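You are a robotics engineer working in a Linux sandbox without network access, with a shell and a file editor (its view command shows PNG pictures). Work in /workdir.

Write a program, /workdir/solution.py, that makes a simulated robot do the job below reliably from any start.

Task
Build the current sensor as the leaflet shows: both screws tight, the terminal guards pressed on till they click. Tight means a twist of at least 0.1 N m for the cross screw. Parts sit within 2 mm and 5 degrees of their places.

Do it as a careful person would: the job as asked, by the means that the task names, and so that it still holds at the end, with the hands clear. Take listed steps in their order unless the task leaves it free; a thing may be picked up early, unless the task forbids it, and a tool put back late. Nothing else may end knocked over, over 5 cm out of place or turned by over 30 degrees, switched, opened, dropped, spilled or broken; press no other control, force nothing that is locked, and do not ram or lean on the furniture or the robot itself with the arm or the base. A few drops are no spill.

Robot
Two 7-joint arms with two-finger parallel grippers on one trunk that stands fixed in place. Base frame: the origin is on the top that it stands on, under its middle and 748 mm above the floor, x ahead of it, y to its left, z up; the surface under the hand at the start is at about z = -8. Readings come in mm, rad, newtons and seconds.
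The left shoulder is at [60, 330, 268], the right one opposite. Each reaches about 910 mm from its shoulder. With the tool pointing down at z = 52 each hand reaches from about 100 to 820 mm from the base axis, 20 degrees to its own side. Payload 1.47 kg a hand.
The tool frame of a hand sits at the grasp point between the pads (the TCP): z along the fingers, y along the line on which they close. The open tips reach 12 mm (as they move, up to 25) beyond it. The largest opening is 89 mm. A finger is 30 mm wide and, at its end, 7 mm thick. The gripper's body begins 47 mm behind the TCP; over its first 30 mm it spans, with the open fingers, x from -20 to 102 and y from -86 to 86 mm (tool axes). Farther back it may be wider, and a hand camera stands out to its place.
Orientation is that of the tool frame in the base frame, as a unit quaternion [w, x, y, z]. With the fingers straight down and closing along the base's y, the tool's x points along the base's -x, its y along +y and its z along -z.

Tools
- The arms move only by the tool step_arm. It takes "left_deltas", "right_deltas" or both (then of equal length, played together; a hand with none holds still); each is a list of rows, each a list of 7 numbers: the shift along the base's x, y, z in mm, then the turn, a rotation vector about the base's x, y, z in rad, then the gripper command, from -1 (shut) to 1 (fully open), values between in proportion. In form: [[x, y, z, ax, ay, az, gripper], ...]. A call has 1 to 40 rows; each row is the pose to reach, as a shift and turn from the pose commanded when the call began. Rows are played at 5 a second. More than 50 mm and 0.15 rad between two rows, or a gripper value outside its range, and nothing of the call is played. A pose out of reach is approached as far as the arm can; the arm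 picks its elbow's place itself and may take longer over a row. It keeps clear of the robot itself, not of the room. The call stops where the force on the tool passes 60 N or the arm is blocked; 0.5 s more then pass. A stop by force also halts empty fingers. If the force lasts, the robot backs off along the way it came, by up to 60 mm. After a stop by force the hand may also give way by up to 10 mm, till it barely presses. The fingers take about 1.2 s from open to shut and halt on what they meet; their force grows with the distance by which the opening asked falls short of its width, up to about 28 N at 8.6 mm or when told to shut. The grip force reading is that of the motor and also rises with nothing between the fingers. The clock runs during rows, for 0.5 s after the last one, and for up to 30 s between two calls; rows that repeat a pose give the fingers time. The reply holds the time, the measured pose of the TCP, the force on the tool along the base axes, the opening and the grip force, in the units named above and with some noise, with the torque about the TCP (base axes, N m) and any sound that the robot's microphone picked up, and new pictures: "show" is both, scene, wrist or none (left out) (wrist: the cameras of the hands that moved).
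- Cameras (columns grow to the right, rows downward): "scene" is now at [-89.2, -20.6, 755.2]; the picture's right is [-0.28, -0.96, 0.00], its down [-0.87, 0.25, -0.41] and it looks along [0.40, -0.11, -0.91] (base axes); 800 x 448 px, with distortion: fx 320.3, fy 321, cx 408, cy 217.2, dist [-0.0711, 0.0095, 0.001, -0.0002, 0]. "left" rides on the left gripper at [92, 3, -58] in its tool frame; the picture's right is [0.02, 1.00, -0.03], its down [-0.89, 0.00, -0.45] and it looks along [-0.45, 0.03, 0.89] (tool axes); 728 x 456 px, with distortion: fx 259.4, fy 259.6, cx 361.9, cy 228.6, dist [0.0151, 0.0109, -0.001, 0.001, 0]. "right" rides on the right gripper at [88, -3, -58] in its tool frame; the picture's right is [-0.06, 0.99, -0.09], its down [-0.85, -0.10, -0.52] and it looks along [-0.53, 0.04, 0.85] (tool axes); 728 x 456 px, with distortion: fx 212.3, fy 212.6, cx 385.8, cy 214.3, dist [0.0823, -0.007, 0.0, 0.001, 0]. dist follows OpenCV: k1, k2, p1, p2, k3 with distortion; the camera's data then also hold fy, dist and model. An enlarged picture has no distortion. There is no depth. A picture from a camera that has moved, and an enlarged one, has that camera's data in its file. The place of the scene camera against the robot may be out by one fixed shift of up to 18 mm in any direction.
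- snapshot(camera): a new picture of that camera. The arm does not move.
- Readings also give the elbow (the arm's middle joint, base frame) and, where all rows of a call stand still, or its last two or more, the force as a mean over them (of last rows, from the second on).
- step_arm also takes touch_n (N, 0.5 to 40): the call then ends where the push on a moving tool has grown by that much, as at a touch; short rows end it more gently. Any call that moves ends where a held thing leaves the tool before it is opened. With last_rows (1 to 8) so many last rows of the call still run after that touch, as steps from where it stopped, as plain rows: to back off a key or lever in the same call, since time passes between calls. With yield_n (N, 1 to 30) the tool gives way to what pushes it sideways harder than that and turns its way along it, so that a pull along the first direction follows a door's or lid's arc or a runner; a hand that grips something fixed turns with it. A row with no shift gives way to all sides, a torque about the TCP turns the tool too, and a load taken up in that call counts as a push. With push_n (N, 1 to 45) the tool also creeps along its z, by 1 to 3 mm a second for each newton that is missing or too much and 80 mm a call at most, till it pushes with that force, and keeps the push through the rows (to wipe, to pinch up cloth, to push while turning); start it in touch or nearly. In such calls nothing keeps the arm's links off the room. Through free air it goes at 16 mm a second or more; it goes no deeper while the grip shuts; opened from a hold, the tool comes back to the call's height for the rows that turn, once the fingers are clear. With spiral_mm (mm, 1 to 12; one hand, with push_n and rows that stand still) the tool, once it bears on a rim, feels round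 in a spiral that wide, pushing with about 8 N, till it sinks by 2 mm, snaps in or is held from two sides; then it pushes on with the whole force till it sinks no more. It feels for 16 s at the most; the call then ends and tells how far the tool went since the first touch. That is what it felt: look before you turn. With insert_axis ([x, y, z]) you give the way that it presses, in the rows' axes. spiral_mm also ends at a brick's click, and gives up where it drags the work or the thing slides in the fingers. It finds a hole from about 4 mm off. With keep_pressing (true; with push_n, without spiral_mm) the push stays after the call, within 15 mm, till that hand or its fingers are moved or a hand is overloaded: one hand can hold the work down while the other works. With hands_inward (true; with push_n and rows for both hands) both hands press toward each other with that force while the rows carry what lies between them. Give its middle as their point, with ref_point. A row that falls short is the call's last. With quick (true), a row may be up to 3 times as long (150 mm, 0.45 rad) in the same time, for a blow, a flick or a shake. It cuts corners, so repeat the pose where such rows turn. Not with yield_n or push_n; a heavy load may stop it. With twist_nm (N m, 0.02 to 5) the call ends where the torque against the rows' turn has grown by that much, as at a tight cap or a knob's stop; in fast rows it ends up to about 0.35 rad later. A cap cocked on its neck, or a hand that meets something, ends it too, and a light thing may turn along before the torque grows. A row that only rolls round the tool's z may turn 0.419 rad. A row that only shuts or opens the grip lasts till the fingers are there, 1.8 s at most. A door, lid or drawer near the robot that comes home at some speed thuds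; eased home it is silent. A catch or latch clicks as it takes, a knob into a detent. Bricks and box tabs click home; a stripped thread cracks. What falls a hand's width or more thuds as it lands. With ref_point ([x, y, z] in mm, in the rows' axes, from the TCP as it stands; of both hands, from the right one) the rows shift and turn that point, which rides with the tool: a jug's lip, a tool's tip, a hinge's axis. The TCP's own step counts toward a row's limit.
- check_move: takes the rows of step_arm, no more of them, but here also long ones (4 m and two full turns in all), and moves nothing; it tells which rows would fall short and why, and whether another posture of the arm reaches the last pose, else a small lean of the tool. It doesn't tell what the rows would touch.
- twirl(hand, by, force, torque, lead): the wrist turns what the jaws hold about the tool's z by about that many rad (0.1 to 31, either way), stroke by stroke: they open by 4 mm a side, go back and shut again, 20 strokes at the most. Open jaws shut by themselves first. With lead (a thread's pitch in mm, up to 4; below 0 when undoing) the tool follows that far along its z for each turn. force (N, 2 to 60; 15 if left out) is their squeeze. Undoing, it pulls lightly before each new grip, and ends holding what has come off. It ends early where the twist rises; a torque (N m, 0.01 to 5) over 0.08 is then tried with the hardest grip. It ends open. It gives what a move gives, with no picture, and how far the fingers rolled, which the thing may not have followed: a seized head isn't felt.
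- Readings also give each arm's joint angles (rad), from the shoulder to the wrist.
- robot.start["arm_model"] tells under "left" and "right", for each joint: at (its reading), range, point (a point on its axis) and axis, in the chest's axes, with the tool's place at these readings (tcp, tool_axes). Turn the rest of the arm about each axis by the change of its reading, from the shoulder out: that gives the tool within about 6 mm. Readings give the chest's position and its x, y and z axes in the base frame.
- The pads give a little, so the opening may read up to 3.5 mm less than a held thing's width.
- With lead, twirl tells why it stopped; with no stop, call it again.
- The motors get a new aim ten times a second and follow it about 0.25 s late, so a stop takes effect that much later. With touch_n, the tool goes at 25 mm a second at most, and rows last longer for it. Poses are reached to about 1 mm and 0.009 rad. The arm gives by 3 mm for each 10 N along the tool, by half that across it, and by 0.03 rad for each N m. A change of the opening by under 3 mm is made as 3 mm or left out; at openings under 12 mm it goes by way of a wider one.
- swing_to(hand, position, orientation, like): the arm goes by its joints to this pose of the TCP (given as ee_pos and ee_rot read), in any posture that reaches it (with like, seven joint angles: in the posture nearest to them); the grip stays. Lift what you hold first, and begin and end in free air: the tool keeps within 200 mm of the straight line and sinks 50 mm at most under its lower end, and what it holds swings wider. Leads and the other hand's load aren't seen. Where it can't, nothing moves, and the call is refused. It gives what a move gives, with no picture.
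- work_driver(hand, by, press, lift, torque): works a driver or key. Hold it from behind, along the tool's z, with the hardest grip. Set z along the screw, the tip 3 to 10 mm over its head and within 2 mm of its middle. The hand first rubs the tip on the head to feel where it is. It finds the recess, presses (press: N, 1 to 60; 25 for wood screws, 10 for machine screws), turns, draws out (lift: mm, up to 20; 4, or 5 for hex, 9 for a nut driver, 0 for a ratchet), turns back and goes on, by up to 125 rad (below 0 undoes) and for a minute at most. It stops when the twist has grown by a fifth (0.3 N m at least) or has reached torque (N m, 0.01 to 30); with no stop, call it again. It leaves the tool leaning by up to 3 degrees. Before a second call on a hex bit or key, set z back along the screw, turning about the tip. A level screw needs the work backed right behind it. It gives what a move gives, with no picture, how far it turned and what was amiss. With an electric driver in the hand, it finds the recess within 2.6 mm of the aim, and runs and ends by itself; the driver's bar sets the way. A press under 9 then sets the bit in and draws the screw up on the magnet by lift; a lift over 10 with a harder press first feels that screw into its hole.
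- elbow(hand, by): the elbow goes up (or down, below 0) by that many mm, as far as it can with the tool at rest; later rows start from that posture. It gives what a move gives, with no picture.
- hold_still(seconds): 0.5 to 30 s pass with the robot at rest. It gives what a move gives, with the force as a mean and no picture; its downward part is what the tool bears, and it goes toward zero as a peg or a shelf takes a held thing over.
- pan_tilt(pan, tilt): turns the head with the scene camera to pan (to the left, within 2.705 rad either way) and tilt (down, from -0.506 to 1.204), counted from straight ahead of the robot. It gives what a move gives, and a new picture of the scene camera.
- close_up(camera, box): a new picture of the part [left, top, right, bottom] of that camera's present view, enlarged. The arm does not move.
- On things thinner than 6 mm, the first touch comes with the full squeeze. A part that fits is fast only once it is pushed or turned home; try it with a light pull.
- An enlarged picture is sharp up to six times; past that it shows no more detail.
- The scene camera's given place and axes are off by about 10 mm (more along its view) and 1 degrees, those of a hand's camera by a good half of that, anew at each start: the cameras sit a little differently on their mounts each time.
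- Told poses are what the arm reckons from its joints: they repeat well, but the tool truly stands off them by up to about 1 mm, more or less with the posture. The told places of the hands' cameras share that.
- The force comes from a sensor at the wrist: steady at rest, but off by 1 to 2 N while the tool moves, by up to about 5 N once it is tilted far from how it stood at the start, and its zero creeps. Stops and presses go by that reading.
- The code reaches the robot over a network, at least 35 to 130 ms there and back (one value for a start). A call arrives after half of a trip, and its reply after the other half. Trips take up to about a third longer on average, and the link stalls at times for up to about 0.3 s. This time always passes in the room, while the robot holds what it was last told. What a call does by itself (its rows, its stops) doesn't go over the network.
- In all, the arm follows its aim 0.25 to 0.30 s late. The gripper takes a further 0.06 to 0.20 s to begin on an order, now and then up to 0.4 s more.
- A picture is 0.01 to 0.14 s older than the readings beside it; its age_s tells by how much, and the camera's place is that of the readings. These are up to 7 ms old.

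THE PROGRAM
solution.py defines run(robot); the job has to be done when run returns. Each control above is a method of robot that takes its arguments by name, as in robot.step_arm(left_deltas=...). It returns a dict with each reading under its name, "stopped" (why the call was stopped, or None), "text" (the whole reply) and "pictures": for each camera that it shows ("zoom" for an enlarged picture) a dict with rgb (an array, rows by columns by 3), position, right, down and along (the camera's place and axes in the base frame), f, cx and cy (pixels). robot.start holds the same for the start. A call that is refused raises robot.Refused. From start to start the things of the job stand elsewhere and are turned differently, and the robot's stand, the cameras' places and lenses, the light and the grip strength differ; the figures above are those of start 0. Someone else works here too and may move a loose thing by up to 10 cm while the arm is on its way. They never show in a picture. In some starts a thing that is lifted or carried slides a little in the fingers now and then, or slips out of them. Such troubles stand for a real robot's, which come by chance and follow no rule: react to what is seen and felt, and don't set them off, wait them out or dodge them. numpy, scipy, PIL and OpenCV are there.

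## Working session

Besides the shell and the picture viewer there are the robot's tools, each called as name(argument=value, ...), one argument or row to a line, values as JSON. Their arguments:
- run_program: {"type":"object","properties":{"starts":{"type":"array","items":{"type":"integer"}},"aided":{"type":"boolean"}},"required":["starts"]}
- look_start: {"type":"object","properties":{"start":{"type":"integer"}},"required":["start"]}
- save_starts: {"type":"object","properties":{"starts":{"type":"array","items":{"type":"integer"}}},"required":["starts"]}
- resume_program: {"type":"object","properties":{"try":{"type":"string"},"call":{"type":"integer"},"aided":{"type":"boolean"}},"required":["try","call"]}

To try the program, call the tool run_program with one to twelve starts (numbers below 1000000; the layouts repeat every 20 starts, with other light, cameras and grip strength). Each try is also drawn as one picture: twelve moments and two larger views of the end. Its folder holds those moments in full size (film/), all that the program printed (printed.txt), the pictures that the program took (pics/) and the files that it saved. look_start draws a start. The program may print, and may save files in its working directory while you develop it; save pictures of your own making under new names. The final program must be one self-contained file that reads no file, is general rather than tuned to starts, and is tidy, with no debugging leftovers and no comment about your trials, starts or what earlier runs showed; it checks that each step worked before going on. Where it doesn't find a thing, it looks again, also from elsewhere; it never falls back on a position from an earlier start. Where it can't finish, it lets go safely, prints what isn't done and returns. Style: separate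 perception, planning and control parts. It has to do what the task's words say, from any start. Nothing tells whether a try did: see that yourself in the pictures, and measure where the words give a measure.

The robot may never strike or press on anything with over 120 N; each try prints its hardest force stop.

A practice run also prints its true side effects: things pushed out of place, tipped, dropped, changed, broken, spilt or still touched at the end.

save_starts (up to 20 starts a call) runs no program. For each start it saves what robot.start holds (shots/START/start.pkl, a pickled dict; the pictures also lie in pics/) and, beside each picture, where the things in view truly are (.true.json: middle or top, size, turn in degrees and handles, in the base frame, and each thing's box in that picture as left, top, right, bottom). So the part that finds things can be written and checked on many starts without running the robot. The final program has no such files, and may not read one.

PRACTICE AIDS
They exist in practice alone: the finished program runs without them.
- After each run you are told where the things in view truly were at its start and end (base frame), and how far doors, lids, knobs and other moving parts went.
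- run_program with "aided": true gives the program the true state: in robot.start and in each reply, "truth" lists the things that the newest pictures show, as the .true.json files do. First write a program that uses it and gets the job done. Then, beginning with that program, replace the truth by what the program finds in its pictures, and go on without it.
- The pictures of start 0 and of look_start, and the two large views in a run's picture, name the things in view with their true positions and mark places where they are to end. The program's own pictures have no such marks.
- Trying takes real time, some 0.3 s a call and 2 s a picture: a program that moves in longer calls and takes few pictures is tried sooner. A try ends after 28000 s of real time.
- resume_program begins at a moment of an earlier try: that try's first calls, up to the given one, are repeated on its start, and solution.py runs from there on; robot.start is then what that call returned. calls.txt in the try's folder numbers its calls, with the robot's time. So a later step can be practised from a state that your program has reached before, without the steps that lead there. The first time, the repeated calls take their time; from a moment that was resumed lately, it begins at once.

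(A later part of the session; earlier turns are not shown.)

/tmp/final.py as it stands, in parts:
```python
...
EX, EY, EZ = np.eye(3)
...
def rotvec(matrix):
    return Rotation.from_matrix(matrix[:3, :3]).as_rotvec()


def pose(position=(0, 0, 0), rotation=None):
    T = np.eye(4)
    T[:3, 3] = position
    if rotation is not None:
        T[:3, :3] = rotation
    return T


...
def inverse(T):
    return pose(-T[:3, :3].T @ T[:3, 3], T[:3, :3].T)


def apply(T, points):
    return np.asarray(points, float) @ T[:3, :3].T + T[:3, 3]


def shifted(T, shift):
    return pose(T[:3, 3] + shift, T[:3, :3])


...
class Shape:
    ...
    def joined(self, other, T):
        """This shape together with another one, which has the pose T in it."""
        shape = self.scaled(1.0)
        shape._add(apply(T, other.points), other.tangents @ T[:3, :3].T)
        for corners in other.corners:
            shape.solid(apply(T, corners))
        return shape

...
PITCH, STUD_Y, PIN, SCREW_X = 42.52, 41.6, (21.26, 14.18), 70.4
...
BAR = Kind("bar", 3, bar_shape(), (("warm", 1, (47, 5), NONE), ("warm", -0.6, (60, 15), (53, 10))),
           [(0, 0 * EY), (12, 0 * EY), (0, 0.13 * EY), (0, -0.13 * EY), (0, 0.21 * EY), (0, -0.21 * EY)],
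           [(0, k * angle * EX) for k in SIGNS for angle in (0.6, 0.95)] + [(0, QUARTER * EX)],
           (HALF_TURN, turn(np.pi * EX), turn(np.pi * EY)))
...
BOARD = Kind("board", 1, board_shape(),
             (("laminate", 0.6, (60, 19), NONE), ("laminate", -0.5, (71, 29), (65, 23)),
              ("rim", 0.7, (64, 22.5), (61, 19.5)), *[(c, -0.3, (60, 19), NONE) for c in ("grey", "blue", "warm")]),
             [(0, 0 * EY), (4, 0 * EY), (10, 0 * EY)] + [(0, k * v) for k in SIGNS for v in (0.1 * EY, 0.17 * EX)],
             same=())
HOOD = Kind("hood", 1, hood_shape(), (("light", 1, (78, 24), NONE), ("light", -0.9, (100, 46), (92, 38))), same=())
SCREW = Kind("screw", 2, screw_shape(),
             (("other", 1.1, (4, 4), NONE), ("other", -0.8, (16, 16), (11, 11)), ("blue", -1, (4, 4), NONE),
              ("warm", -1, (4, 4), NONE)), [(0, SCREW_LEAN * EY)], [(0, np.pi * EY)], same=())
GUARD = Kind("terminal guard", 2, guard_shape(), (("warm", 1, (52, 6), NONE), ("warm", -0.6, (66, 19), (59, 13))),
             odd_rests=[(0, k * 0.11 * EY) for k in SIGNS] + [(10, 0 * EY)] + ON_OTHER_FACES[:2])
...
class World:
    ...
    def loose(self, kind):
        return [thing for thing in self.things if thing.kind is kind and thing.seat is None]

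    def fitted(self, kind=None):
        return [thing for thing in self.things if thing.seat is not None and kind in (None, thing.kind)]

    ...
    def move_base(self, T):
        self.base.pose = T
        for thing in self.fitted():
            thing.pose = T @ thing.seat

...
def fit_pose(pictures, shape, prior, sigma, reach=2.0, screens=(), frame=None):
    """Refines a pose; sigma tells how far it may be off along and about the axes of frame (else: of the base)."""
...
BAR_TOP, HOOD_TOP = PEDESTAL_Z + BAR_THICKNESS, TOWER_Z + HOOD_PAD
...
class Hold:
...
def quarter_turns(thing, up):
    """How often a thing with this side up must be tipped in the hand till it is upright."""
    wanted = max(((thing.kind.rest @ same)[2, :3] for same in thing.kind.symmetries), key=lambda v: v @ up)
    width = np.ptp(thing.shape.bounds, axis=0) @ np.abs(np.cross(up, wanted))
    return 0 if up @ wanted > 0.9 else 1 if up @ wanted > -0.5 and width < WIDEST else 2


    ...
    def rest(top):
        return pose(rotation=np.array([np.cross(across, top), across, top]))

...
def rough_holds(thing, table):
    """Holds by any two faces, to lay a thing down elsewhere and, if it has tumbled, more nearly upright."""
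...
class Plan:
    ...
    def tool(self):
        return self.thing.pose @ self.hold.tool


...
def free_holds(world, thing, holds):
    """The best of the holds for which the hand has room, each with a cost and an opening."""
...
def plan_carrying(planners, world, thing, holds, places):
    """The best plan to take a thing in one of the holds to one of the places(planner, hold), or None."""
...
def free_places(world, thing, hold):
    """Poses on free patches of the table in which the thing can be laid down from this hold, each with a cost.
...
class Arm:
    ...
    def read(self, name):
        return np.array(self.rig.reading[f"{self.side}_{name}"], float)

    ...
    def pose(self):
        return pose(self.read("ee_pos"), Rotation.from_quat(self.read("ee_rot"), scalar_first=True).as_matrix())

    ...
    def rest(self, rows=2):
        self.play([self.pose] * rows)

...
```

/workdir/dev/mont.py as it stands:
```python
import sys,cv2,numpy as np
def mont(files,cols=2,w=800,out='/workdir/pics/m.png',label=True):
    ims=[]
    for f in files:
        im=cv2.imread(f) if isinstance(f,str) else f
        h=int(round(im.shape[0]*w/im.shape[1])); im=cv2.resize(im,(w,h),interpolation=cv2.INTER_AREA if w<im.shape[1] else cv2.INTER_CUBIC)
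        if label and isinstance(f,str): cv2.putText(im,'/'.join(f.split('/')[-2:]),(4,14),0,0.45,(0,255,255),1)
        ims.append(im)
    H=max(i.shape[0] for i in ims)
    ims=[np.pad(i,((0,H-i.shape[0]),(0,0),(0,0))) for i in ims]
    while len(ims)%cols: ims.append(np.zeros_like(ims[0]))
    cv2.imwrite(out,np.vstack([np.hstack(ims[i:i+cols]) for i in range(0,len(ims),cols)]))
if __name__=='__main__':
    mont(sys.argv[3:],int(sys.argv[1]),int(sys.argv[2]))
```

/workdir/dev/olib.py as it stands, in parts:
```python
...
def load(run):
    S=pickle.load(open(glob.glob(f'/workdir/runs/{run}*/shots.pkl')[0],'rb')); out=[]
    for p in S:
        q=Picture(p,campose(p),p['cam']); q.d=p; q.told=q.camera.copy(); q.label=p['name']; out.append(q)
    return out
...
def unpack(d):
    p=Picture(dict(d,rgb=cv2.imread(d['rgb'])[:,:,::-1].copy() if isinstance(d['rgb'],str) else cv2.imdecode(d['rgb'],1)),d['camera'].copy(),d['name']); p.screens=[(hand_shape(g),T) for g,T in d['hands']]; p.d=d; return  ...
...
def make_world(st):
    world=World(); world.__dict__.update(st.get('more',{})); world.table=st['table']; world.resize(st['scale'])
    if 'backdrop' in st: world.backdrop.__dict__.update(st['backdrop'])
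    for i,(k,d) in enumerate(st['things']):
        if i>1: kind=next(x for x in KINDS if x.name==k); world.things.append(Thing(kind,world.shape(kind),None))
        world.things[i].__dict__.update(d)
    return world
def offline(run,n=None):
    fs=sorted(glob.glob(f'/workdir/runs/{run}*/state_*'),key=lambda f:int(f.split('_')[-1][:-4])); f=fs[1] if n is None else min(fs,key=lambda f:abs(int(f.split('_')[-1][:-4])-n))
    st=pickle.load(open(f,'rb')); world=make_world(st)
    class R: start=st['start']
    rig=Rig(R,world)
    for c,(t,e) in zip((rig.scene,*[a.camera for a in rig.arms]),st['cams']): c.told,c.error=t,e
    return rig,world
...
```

```bash
cd /workdir; cat src/66_drive.py; cat > dev/t42.py <<'E'
# hood offset on the base, per picture, after tightening
exec(open('/workdir/dev/olib.py').read())
log=lambda *a:None
for run in sorted(glob.glob('/workdir/runs/0[456]*')):
    if not os.path.exists(run+'/kept.pkl') or not os.path.exists(run+'/kept'): continue
    if sys.argv[1:] and run.split('start')[1] not in sys.argv[1:]: continue
    D=pickle.load(open(run+'/kept.pkl','rb'))
    held=[d for d in D if d['label']=='held' and d['kind']=='terminal guard']
    if not held: continue
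    out=[]
    fs=sorted(glob.glob(run+'/state_*'),key=lambda f:int(f.split('_')[-1][:-4])); f=[f for f in fs if int(f.split('_')[-1][:-4])<=held[0]['n']][-1]
    world=make_world(pickle.load(open(f,'rb'))); s=world.scale
    shape=world.base.shape
    for b in world.fitted(BAR): shape=shape.joined(b.shape,b.seat)
    hood,=world.fitted(HOOD); sides=set()
    for d in [d for d in D if d['label']=='base' and d['n']>held[0]['n']][:12]:
        h=next((h for h in held if d['n']==h['n']+1),None)
        world.move_base(d['fit']); p=unpack(d)
        guards=[(world.shape(GUARD),d['fit']@pose((0,k*STUD_Y*s,BAR_TOP*s))) for k in sides]+([(world.shape(GUARD),h['fit'])] if h else [])
        if h: sides.add(np.sign(apply(inverse(d['fit']),h['fit'][:3,3])[1]))
        screens=[t.screen for t in world.fitted() if t.kind is not BAR]+guards+[world.fixture.screen]
        T0=shifted(d['fit'],(world.base_home[2,3]-d['fit'][2,3])*EZ*0)
        fit=fit_pose([p],shape,T0,(1,1,0,0,0,0.01),1.5,screens)
        top=fit_pose([p],hood.shape,T0@hood.seat,(1,1,0,0,0,0.01),1.5,guards+[t.screen for t in world.fitted(SCREW)+world.fitted(BOARD)])
        S=inverse(fit.pose)@top.pose
        out.append('%s[%.1f %.1f %d]'%('h' if h else '',*S[:2,3],1e3*rotvec(S)[2]))
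    print(run.split('/')[-1],'%.2f'%world.scale,*out,flush=True)
E
python3 dev/t42.py 409 145 156 213 138 437 494 334 319 200 203 219 352
```

```text
# ----------------------------------------------------------------------------------------------
# The job: tightening the screws with the screwdriver
# ----------------------------------------------------------------------------------------------

TWIST, STROKE = 0.22, 2.6


def holds_from_behind(arm):
    return arm.load is not None and arm.load.kind is DRIVER and abs(arm.hold.tool[2, 2]) > 0.9


def hand_over(giver):
    """Passes the screwdriver to the other hand: from a hold across it to one from behind, or back."""
    taker, driver, scale = giver.other, giver.load, giver.world.scale
    back = holds_from_behind(giver)
    side = (giver if back else taker).planner.side
    hold = nose_holds(scale)[0] if back else rear_hold(scale, side)
    plan = Plan(taker, driver, hold, hold.width + 18)
    taker.park()
    giver.travel(meeting_pose(side) @ inverse(giver.load_pose))
    taker.grip(plan.opening)
    taker.travel(backed(meeting_pose(side) @ hold.tool, 100))
    for _ in range(3):
        measure_load(giver, [taker.camera], (0, -0.3, 0.3))
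        shift, spin = difference(driver.pose, meeting_pose(side))
        if norm(shift) < 6 and norm(spin) < 0.06:
            break
        giver.move(meeting_pose(side) @ inverse(giver.load_pose), touch_n=5)
        driver.pose = giver.pose @ giver.load_pose
    grasp(plan)
    giver.release(18)
    giver.move(backed(giver.pose, 100))
    giver.park()


def watching_pose(helper, point, world):
    """An easy pose from which the helper's camera sees the point from the side, askew to the base; and that side."""
    planner = helper.lone_planner
    yaws = heading(world.base.pose) + np.add.outer(np.arange(4) * QUARTER, (0.55, 1.0)).ravel()
    views = [(helper.view(point, yaw, 1.05, 250), yaw) for yaw in yaws if np.sin(yaw) * planner.side > 0.55]
    return min(views, key=lambda view: planner.effort(view[0], 0) + 99 * (planner.hand_room(view[0])[0] < 15))


def held_tip(arm):
    """The point of the held screwdriver in the tool frame."""
    return apply(arm.load_pose, arm.load.shape.bounds[0, 2] * EZ)


def measure_tip(arm, screw, world):
    """Finds tip and screw with both hands' cameras; gives the way from the tip to the head, and the head's height."""
    arm.rest(1)
    guess, head = apply(arm.pose, held_tip(arm)), apply(screw.pose, HEAD_HEIGHT * EZ)
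    pictures = [arm.other.camera.close_up([head, guess + 15 * EZ], 20),
                arm.camera.close_up([head, guess + 50 * EZ], 16)]
    tip = find_tip(pictures, guess, arm.pose, world.scale)
    seen, height = find_screw(pictures, screw, world, tip.pose)
    way = apply(seen.pose, HEAD_HEIGHT * world.scale * EZ) - tip.pose[:3, 3]
    keep(pictures, 'tip', fit=seen.pose, kind='screw', more=[('tip', tip.pose)])  # DEV
    log('tip', round(tip.support, 2), (inverse(arm.pose) @ tip.pose)[:3, 3], 'screw', round(seen.support, 2), round(height, 1), 'way', way)  # DEV
    if min(tip.support, seen.support) < 0.35:
        raise Trouble("the tip of the screwdriver is not to be seen at the screw")
    point = apply(inverse(arm.pose), tip.pose[:3, 3])
    arm.load_pose = turn(np.cross(unit(held_tip(arm)), unit(point))) @ arm.load_pose
    arm.load_pose = shifted(arm.load_pose, point - held_tip(arm))
    screw.pose = seen.pose
    return way, height


def stroke(arm, screw, world):
    """Sets the bit into the screw's head and turns it once under pressure; tells whether the screw is tight."""
    for _ in range(4):
        way, _ = measure_tip(arm, screw, world)
        if norm(way[:2]) < 0.9 and way[2] > -7:
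            break
        arm.shift(way + 4.5 * EZ, touch_n=3)
    arm.shift(-12 * EZ, touch_n=3)
    angles = [0, 0, 0, 0, *np.linspace(0, STROKE, 30), STROKE - 0.08, STROKE - 0.08]
    poses = [swung(arm.pose, apply(arm.pose, held_tip(arm)), -angle * EZ) for angle in angles]
    if "torque" not in (arm.play(poses, push_n=10, twist_nm=TWIST) or ""):
        return False
    arm.shift(6 * EZ)
    way, height = measure_tip(arm, screw, world)
    return norm(way[:2]) < 3.5 and height < 2.5


def drive(arm, screw, world):
    """Turns a screw with the screwdriver till it is tight, while the other hand's camera watches."""
    def above(height, angle=0.0):
        place = screw.pose[:3, 3] + (HEAD_HEIGHT + height + norm(held_tip(arm))) * EZ
        return tool_down(place, yaw - angle) @ turn(np.cross(unit(held_tip(arm)), EZ))

    helper = arm.other
    helper.park()
    view, yaw = watching_pose(helper, screw.pose[:3, 3], world)
    yaw -= min((-QUARTER, QUARTER), key=lambda angle: arm.planner.effort(above(0, angle + STROKE / 2), 35))
    arm.travel(above(35), [above(0), above(0, STROKE)])
    arm.rest(1)
    measure_base(arm, world)
    helper.grip(FULL_GAP)
    helper.travel(view)
    for _ in range(24):
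        creep(arm, above(0), (20, 14), touch=3.0)
        screw.tight = stroke(arm, screw, world)
        arm.shift(28 * EZ, 12)
        if screw.tight:
            return
    raise Trouble("a screw does not get tight")


def tighten_screws(rig, world):
    log('===== tighten', 'call', SPY[0].n, 'real', round(time.time() - SPY[0].t0)); save_state(rig, world, SPY[0].n)  # DEV
    slack = [screw for screw in world.fitted(SCREW) if not screw.tight]
    if slack:
        efforts = {planner.side: max(driving_effort(planner, screw) for screw in slack)
                   for planner in rig.planners.values()}
        giver = fetch(rig, world, DRIVER, functools.partial(plan_handing, efforts=efforts)).arm
        hand_over(giver)
        for screw in slack:
            drive(giver.other, screw, world)


def return_driver(rig, world):
    """Makes sure that the screwdriver lies where it was taken from."""
    survey(rig, world)
    driver, home = locate(rig, world, DRIVER)[0], Thing(DRIVER, world.shape(DRIVER), world.homes[DRIVER])
    log('driver off by', driver.centre - home.centre, bearing(driver) - bearing(home))  # DEV
    if norm(driver.centre - home.centre) > 25 or abs(wrap(bearing(driver) - bearing(home))) > 0.25:
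        lay_down(fetch(rig, world, DRIVER, plan_returning).arm, world, home.pose)
042_start138 1.04 h[-0.6 -0.1 9] h[-0.2 0.6 3] [-0.3 -0.1 7] h[0.6 -0.1 9] h[0.7 0.4 3] h[0.6 -0.0 5] h[0.7 -0.1 7] [-0.2 -0.4 9] [-0.2 -0.4 6] [-1.0 0.2 -3] [-1.1 -0.8 0]
046_start145 1.05 h[0.7 0.4 -3] h[0.7 0.4 -2] [0.7 0.4 -3] h[-0.3 0.2 -1] h[-1.0 0.4 -9] h[-0.3 0.5 0] h[-0.3 -0.1 0] h[-0.3 0.1 0] h[-0.4 -0.1 0] h[-0.3 -0.2 0] h[0.7 0.7 -1] h[-0.5 -0.2 0]
046_start156 1.05 h[0.5 -0.9 -1] h[0.1 -0.7 -9] h[0.4 -0.7 -6] h[0.3 0.1 0] h[0.2 0.0 -1] h[0.1 -0.7 -10] h[0.5 0.2 0] h[0.5 -0.7 -1] h[-0.1 0.4 -4] h[0.4 -0.0 2] h[0.2 -0.6 -10] h[0.0 -0.6 -3]
050_start200 1.02 h[0.2 0.3 0] h[0.3 0.4 -1] [0.2 0.3 -1] h[0.2 0.8 -2] h[0.2 0.8 -2] [0.1 0.5 0] [0.1 0.3 -1] [0.2 0.2 -1] [0.1 0.2 -1]
050_start203 0.99 h[1.2 0.7 0] h[0.6 0.8 0] [0.7 0.6 0] h[0.2 0.8 0] h[0.3 0.8 -2] [1.5 0.7 0] [1.1 0.9 -4] [1.4 0.9 0]
050_start213 1.04 h[-0.3 -0.2 -7] h[-0.3 -0.3 -3] [-0.4 -0.3 -5] h[0.2 -0.1 0] h[0.1 -0.5 3] h[0.5 -0.4 1] h[0.9 -0.5 3] [-0.7 -0.2 -11] [-1.3 0.1 2]
050_start219 1.02 h[0.4 -0.1 1] h[0.1 -0.5 -4] h[-0.7 -0.7 0] [-0.6 -0.5 0] h[0.3 -0.8 2] h[0.4 -1.0 -1] [0.3 0.1 0] [0.2 -0.8 0] [0.1 -0.6 3] [-0.5 -0.6 5]
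063_start319 1.02 h[-0.5 -0.3 -5] h[0.2 -0.4 -4] [-0.9 -0.5 -7] h[-0.4 0.1 3] h[-0.1 0.2 15] [-0.6 0.3 5] [-0.7 0.2 1] [-0.8 -0.5 -7]
063_start334 1.00 h[0.3 0.1 0] h[0.0 -0.4 -8] [-0.6 0.3 0] h[-0.0 0.5 -8] h[0.1 0.2 -4] [-0.1 0.6 13] [-0.7 -0.2 -2] [-1.2 0.0 -1]
063_start352 1.00 h[0.2 0.3 1] h[-0.2 0.3 0] h[-0.2 0.4 0] [-0.0 0.4 1] h[-0.2 0.3 2] h[-0.3 0.2 3] [-0.2 0.5 2] [-0.1 0.6 3] [-0.1 0.6 1] [-0.1 0.3 1]
063_start409 0.98 h[0.8 0.4 -3] h[0.4 0.5 2] [0.6 0.6 0] h[0.7 0.9 -6] h[1.0 0.3 2] [1.0 0.3 0] [1.0 0.3 1] [0.7 0.3 -1] h[0.8 0.4 1] h[0.9 0.7 -3] h[0.8 0.5 1] h[0.8 0.3 3]
063_start437 1.04 h[-0.6 -0.5 -4] h[0.9 -0.8 0] [1.0 -0.3 1] h[0.5 -0.8 -9] h[0.2 -1.0 -2] h[0.2 -1.1 -3] [0.4 -0.8 -9] [-0.0 -0.3 1] [0.1 -0.9 2]
063_start494 1.00 h[-0.1 0.6 -1] h[-0.1 0.5 0] [-0.4 0.3 0] h[-0.2 0.6 0] h[-0.0 0.1 5] [-0.4 0.4 0] [0.1 0.5 0] [-0.4 0.3 0]
```

```bash
cd /workdir; cat > /tmp/v.py <<'E'
exec(open('/workdir/dev/olib.py').read())
run='/workdir/runs/063_start409'; D=pickle.load(open(run+'/kept.pkl','rb'))
for n in (1422,1452):
    d=min((d for d in D if d['label']=='look'),key=lambda d:abs(d['n']-n))
    rig,world=offline('063_start409',1387)
    w=make_world(d['world']); world.things[2:]=w.things[2:]
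    g=world.loose(GUARD)[0]; g.pose=d['fit']; print(n,g.pose,quarter_turns(g,g.pose[2,:3]))
    H=rough_holds(g,world.table)
    for q in (0,1,2):
        hs=[h for h in H if quarter_turns(g,h.rest[2,:3])==q]
        t=time.time(); p=plan_carrying(rig.planners,world,g,hs,lambda _,hold: free_places(world,g,hold))
        print(q,len(hs),len(free_holds(world,g,hs)),p and (p.arm.side,round(p.cost,1),p.hold.cost,p.tool[:3,3],p.tool[:3,2],(p.place@p.hold.tool)[:3,2],p.place[:3,3]),round(time.time()-t,1))
E
python3 /tmp/v.py; cat src/42_ways.py
```

```text
1422 [[  0.15  -0.    -0.99 408.44]
 [ -0.99  -0.    -0.15  63.68]
 [  0.     1.    -0.     6.29]
 [  0.     0.     0.     1.  ]] 2
0 0 0 None 0.0
1 62 9 ('left', np.float64(12.1), np.float64(6.56), array([409.77,  12.3 ,  26.75]), array([-0.07,  0.47, -0.88]), array([ 0.13, -0.87, -0.48]), array([ 326.31, -319.04,   52.13])) 3.1
2 124 21 ('left', np.float64(15.9), np.float64(10.56), array([404.  ,  50.37,  28.12]), array([-0.07,  0.47, -0.88]), array([-0.07,  0.47, -0.88]), array([326.31, 460.96,   4.91])) 3.2
1452 [[  -0.     -0.14   -0.99  325.94]
 [  -0.      0.99   -0.14 -321.96]
 [   1.      0.     -0.     52.94]
 [   0.      0.      0.      1.  ]] 1
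0 29 3 None 13.0
1 312 45 ('right', np.float64(7.6), np.float64(5.56), array([ 320.83, -331.99,   69.12]), array([-0.06,  0.48, -0.88]), array([-0.07,  0.47, -0.88]), array([ 326.32, -319.12,   52.13])) 5.7
2 94 18 ('right', np.float64(14.0), np.float64(10.56), array([ 322.03, -341.02,   85.62]), array([-0.06,  0.48, -0.88]), array([ 0.12, -0.87, -0.48]), array([ 326.32, -319.12,    4.91])) 1.5
LIFT = 30.0


def backed(tool, distance):
    return tool @ pose((0, 0, -distance))


def surface_points(box, spacing):
    axes = [np.linspace(a, b, int(np.ceil((b - a) / spacing)) + 1) for a, b in box]
    grid = np.array(box_corners(*axes))
    low, high = np.transpose(box)
    return grid[((grid == low) | (grid == high)).any(1)]


@functools.lru_cache(None)
def hand_points(gap, spacing=34.0):
    return np.vstack([surface_points(box, spacing) for box in hand_boxes(gap)])


def carried(poses, points):
    """The points, given in the tool frame, for each of the tool poses."""
    poses = np.reshape(poses, (-1, 4, 4))
    return points @ poses[:, :3, :3].transpose(0, 2, 1) + poses[:, None, :3, 3]


def blend(start, end, step=40.0, spin=0.14, extra_turn=0.0):
    """Poses in even steps from start (left out) to end; extra_turn is added to the turn about the vertical."""
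    w, *_, z = Rotation.from_matrix(end[:3, :3] @ start[:3, :3].T).as_quat(scalar_first=True)
    twist = wrap(2 * np.arctan2(z, w))
    lean = rotvec(rot(-twist * EZ) @ end[:3, :3] @ start[:3, :3].T)
    twist += extra_turn
    shift = end[:3, 3] - start[:3, 3]
    count = int(max(norm(shift) / step, np.hypot(twist, norm(lean)) / spin)) + 1
    return [pose(start[:3, 3] + f * shift, rot(f * twist * EZ) @ rot(f * lean) @ start[:3, :3])
            for f in np.arange(1, count + 1) / count]


class Planner:
    """Finds postures and free ways for one arm."""

    EASY = np.array([0.7, -0.2, -0.3, 2.2, -0.1, 1.0, 0.0])
    WEIGHTS = np.array([0.25, 0.3, 0.25, 0.1, 0.2, 0.1, 0.06])
    SEEDS = np.array([(q1, -0.3, q3, 2.4, q5, q6, q7) for q1, q3 in ((-0.6, 0), (0.6, 0), (1.8, 0), (1.5, -1), (0, 1))
                      for q5, q6 in ((0, 1), (1.6, 1.2), (-1.6, 1.2), (0, -0.7), (2.9, -0.7), (-2.9, -0.7))
                      for q7 in (-1.6, 1.6)])
    RADII = np.array([70, 68, 62, 66, 66, 56, 54, 48, 46, 46, 46, 58, 42, 42, 44, 46, 44, 42])
    UPPER, FAR_FROM_HAND = 8, 10
    MARGIN, HOPELESS = 12.0, 9.0
    PARKED = np.array([1.3, -0.9, -1.1, 2.3, -0.7, 1.5, 0.6])

    def __init__(self, chain, world):
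        self.chain, self.world = chain, world
        self.side = int(np.sign(chain.shoulder[1]))
        self.hand = hand_points(FULL_GAP)
        self.skip = ()
        self.other = np.zeros((0, 4))
        self.home = tool_down((310, 410 * self.side, 320), 0.0)
        self.home_posture = chain.solve(self.home, self.PARKED)[0][0]
        self.setbacks = []

    def holding(self, gap, thing=None, T=None):
        """The planner for a hand that is this far open and holds a thing at pose T."""
        planner = copy.copy(self)
        planner.hand, planner.skip = hand_points(round(gap)), (thing,)
        if thing:
            planner.hand = np.vstack([planner.hand, apply(T, surface_points(thing.shape.bounds.T, 15))])
        return planner

    def links(self, q):
        """Tool poses and the centres of balls that cover the links."""
        T, points, axes = self.chain.forward(q)
        shoulder, top, elbow, wrist, flange = (points[:, i] for i in (1, 2, 3, 4, 6))
        forearm = axes[:, 4] * np.sign(((wrist - elbow) * axes[:, 4]).sum(1, keepdims=True))
        balls = [shoulder + f * (top - shoulder) for f in (0, 0.3, 0.6, 0.85)]
        balls += [elbow, elbow + 50 * self.side * axes[:, 3]]
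        balls += [wrist - d * forearm for d in (280, 225, 170, 115, 60, 0)]
        balls += [wrist - d * forearm + bulge * self.side * axes[:, 5] for d, bulge in ((115, 28), (60, 50), (0, 52))]
        return T, np.stack(balls + [flange - d * T[:, :3, 2] for d in (105, 60, 15)], 1)

    def body(self, q):
        """The whole arm in one posture as balls (centre, radius), for the other arm to keep clear of."""
        T, balls = self.links(q)
        hand = np.array([(0, 0, -110, 62), (0, 45, -45, 48), (0, -45, -45, 48), (0, 0, 0, 50), (80, 0, -80, 42)])
        return np.vstack([np.column_stack([balls[0], self.RADII]),
                          np.column_stack([apply(T[0], hand[:, :3]), hand[:, 3]])])

    def from_other(self, points):
        gaps = cdist(points.reshape(-1, 3), self.other[:, :3]) - self.other[:, 3]
        return gaps.min(1, initial=1e3).reshape(points.shape[:-1])

    def arm_room(self, q):
        """For each posture, the least distance of the links from the room, the other arm and the own hand."""
        T, balls = self.links(q)
        lower, far = slice(self.UPPER, None), slice(self.FAR_FROM_HAND)
        outer = np.min([self.world.room_distance(balls), self.world.work_distance(balls),
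                        self.from_other(balls), column_distance(balls, [-self.side])], 0) - self.RADII
        wrist = column_distance(balls[:, lower], [self.side]) - self.RADII[lower] + 6
        hand = carried(T, self.hand[::3])
        own = np.linalg.norm(hand[:, :, None] - balls[:, None, far], axis=3) - self.RADII[far]
        return np.min([outer.min(1), wrist.min(1), own.min((1, 2))], 0)

    def hand_room(self, poses):
        """For each tool pose, the least distance of the hand and its load from anything else."""
        points = carried(poses, self.hand)
        return np.minimum(self.world.distance(points, self.skip), self.from_other(points)).min(1)

    def strain(self, q):
        """How awkward postures are."""
        spare = np.minimum(q - self.chain.low, self.chain.high - q)
        return ((q - self.EASY) ** 2 * self.WEIGHTS + 3 * np.maximum(1 - spare / 0.4, 0) ** 2).sum(-1)

    def postures(self, poses):
        """Postures for the first pose from which the tool gets through the others, and their strains; best first."""
        q, there = self.chain.solve(poses[-1], self.SEEDS)
        q, strain = q[there], np.zeros(there.sum())
        for T in poses[::-1]:
            if len(q):
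                before, (q, there) = q, self.chain.solve(T, q, 8)
                there &= (self.arm_room(q) > 4) & (np.abs(q - before).max(1) < 1.1)
                q, strain = q[there], np.maximum(strain, self.strain(q))[there]
        order = np.argsort(strain)
        return q[order], strain[order]

    def effort(self, tool, distance):
        """How awkward it is to come down to this pose; poses at which the arm had trouble count for more."""
        gaps = [(weight, *difference(tool, T)) for weight, T in self.setbacks]
        troubles = sum(weight if norm(spin) < 0.3 else 0.5 for weight, shift, spin in gaps if norm(shift) < 25)
        if troubles >= self.HOPELESS or self.from_other(carried(shifted(tool, distance * EZ), self.hand)).min() < 0:
            return np.inf
        return min(self.postures([shifted(tool, distance * EZ), tool])[1], default=np.inf) + troubles

    def raised(self, tool):
        """Where the hand goes with what it has gripped: straight up, or back along the fingers if a wall is near."""
        up = shifted(tool, LIFT * EZ)
        return up if self.world.wall_distance(carried(up, self.hand)).min() > 15 else backed(tool, LIFT)

    def carriage(self, start, end):
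        """The strain and the poses of a load's easiest way between two tool poses, with no change of posture."""
        ways = [[start, *way[::2], way[-1], end] for way in self.routes(self.raised(start), shifted(end, 35 * EZ))]
        return min(((min(self.postures(way)[1], default=np.inf) + 0.06 * len(way), way) for way in ways),
                   key=first, default=(np.inf, []))

    def follow(self, q, poses):
        """The postures in which the arm passes the poses, or None if it can't."""
        path = [q]
        for T in poses:
            solved, there = self.chain.solve(T, path[-1], 6, 0.03)
            if not there[0] or np.abs(solved[0] - path[-1]).max() > 0.6:
                return None
            path.append(solved[0])
        room = self.arm_room(path)
        return np.array(path[1:]) if room.min() > min(2, room[0] - 2) else None

    def routes(self, start, end):
        """Free ways of the tool, each up, across and down, the low and direct ones first."""
        ends = np.array([start, end])
        need = np.minimum(self.hand_room(ends) - 1, self.MARGIN)
        heights = carried(ends, self.hand)[..., 2].min(1) - self.world.table
        twist = wrap(heading(end @ inverse(start)))
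        levels = (0, 25, 36, 48, 60, 72, 85, 110, 160, 230)[2 * (norm(end[:2, 3] - start[:2, 3]) > 90):]
        for extra_turn in (0, -2 * np.pi * np.sign(twist)):
            for detour in (None, (300, 150 * self.side)):
                for level in levels:
                    up, over = (shifted(T, EZ * max(level - h, 0)) for T, h in zip(ends, heights))
                    across = blend(up, over, 20 if detour else 40, 0.07 if detour else 0.14, extra_turn)
                    if detour:
                        bow = np.append(detour - (up[:2, 3] + over[:2, 3]) / 2, 0)
                        across = [shifted(T, bow * np.sin(np.pi * k / len(across))) for k, T in enumerate(across, 1)]
                    way = [start, *blend(start, up), *across, *blend(over, end)]
                    fine = np.array([T for a, b in zip(way, way[1:]) for T in blend(a, b, 14, 0.1)])
                    away = np.linalg.norm(fine[:, None, :3, 3] - ends[:, :3, 3], axis=2)
                    if (self.hand_room(fine) > np.minimum((need + 0.1 * np.maximum(away - 30, 0)).min(1),
                                                          self.MARGIN)).all():
                        yield [T for a, b in zip(way, way[1:]) for T in blend(a, b, 45, 0.145)]
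                        break

    def swing_is_free(self, a, b, need):
        """Whether the straight way between two postures is free and keeps close to the tool's straight line."""
        q = np.linspace(a, b, int(np.abs(b - a).max() / 0.08) + 3)
        T = self.chain.forward(q)[0]
        places = T[:, :3, 3]
        stray = cdist(places, np.linspace(places[0], places[-1], 20)).min(1).max()
        if stray > 160 or places[:, 2].min() < min(places[[0, -1], 2]) - 35:
            return False
        room = self.arm_room(q)
        return room.min() > min(8, room[0] - 1, room[-1] - 1) and self.hand_room(T).min() > need

    def swings(self, start, goal, random):
        """Postures that lead from start to goal by straight ways of the joints, or None."""
        need = min(2 * self.MARGIN, *self.hand_room(self.chain.forward([start, goal])[0]) - 3)
        trees = [[start]], [[goal]]
        if self.swing_is_free(start, goal, need):
            return [goal]
        for k in range(250):
            middle = start + random.uniform(0, 1, 7) * (goal - start)
            middle += random.uniform(0, 0.6) * (self.EASY - middle) + random.normal(0, 0.25 + k / 400, 7)
            middle = np.clip(middle, self.chain.low + 0.15, self.chain.high - 0.15)
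            if self.arm_room(middle)[0] < 20 or self.hand_room(self.chain.forward(middle)[0])[0] < 50:
                continue
            links = []
            for tree in trees:
                nearest = sorted(tree, key=lambda path: len(path) + norm(path[-1] - middle))[:3]
                link = next((path for path in nearest if self.swing_is_free(path[-1], middle, need)), None)
                if link:
                    links.append(link)
                    tree.append(link + [middle])
            if len(links) == 2:
                return links[0][1:] + [middle] + links[1][::-1]
        return None
```

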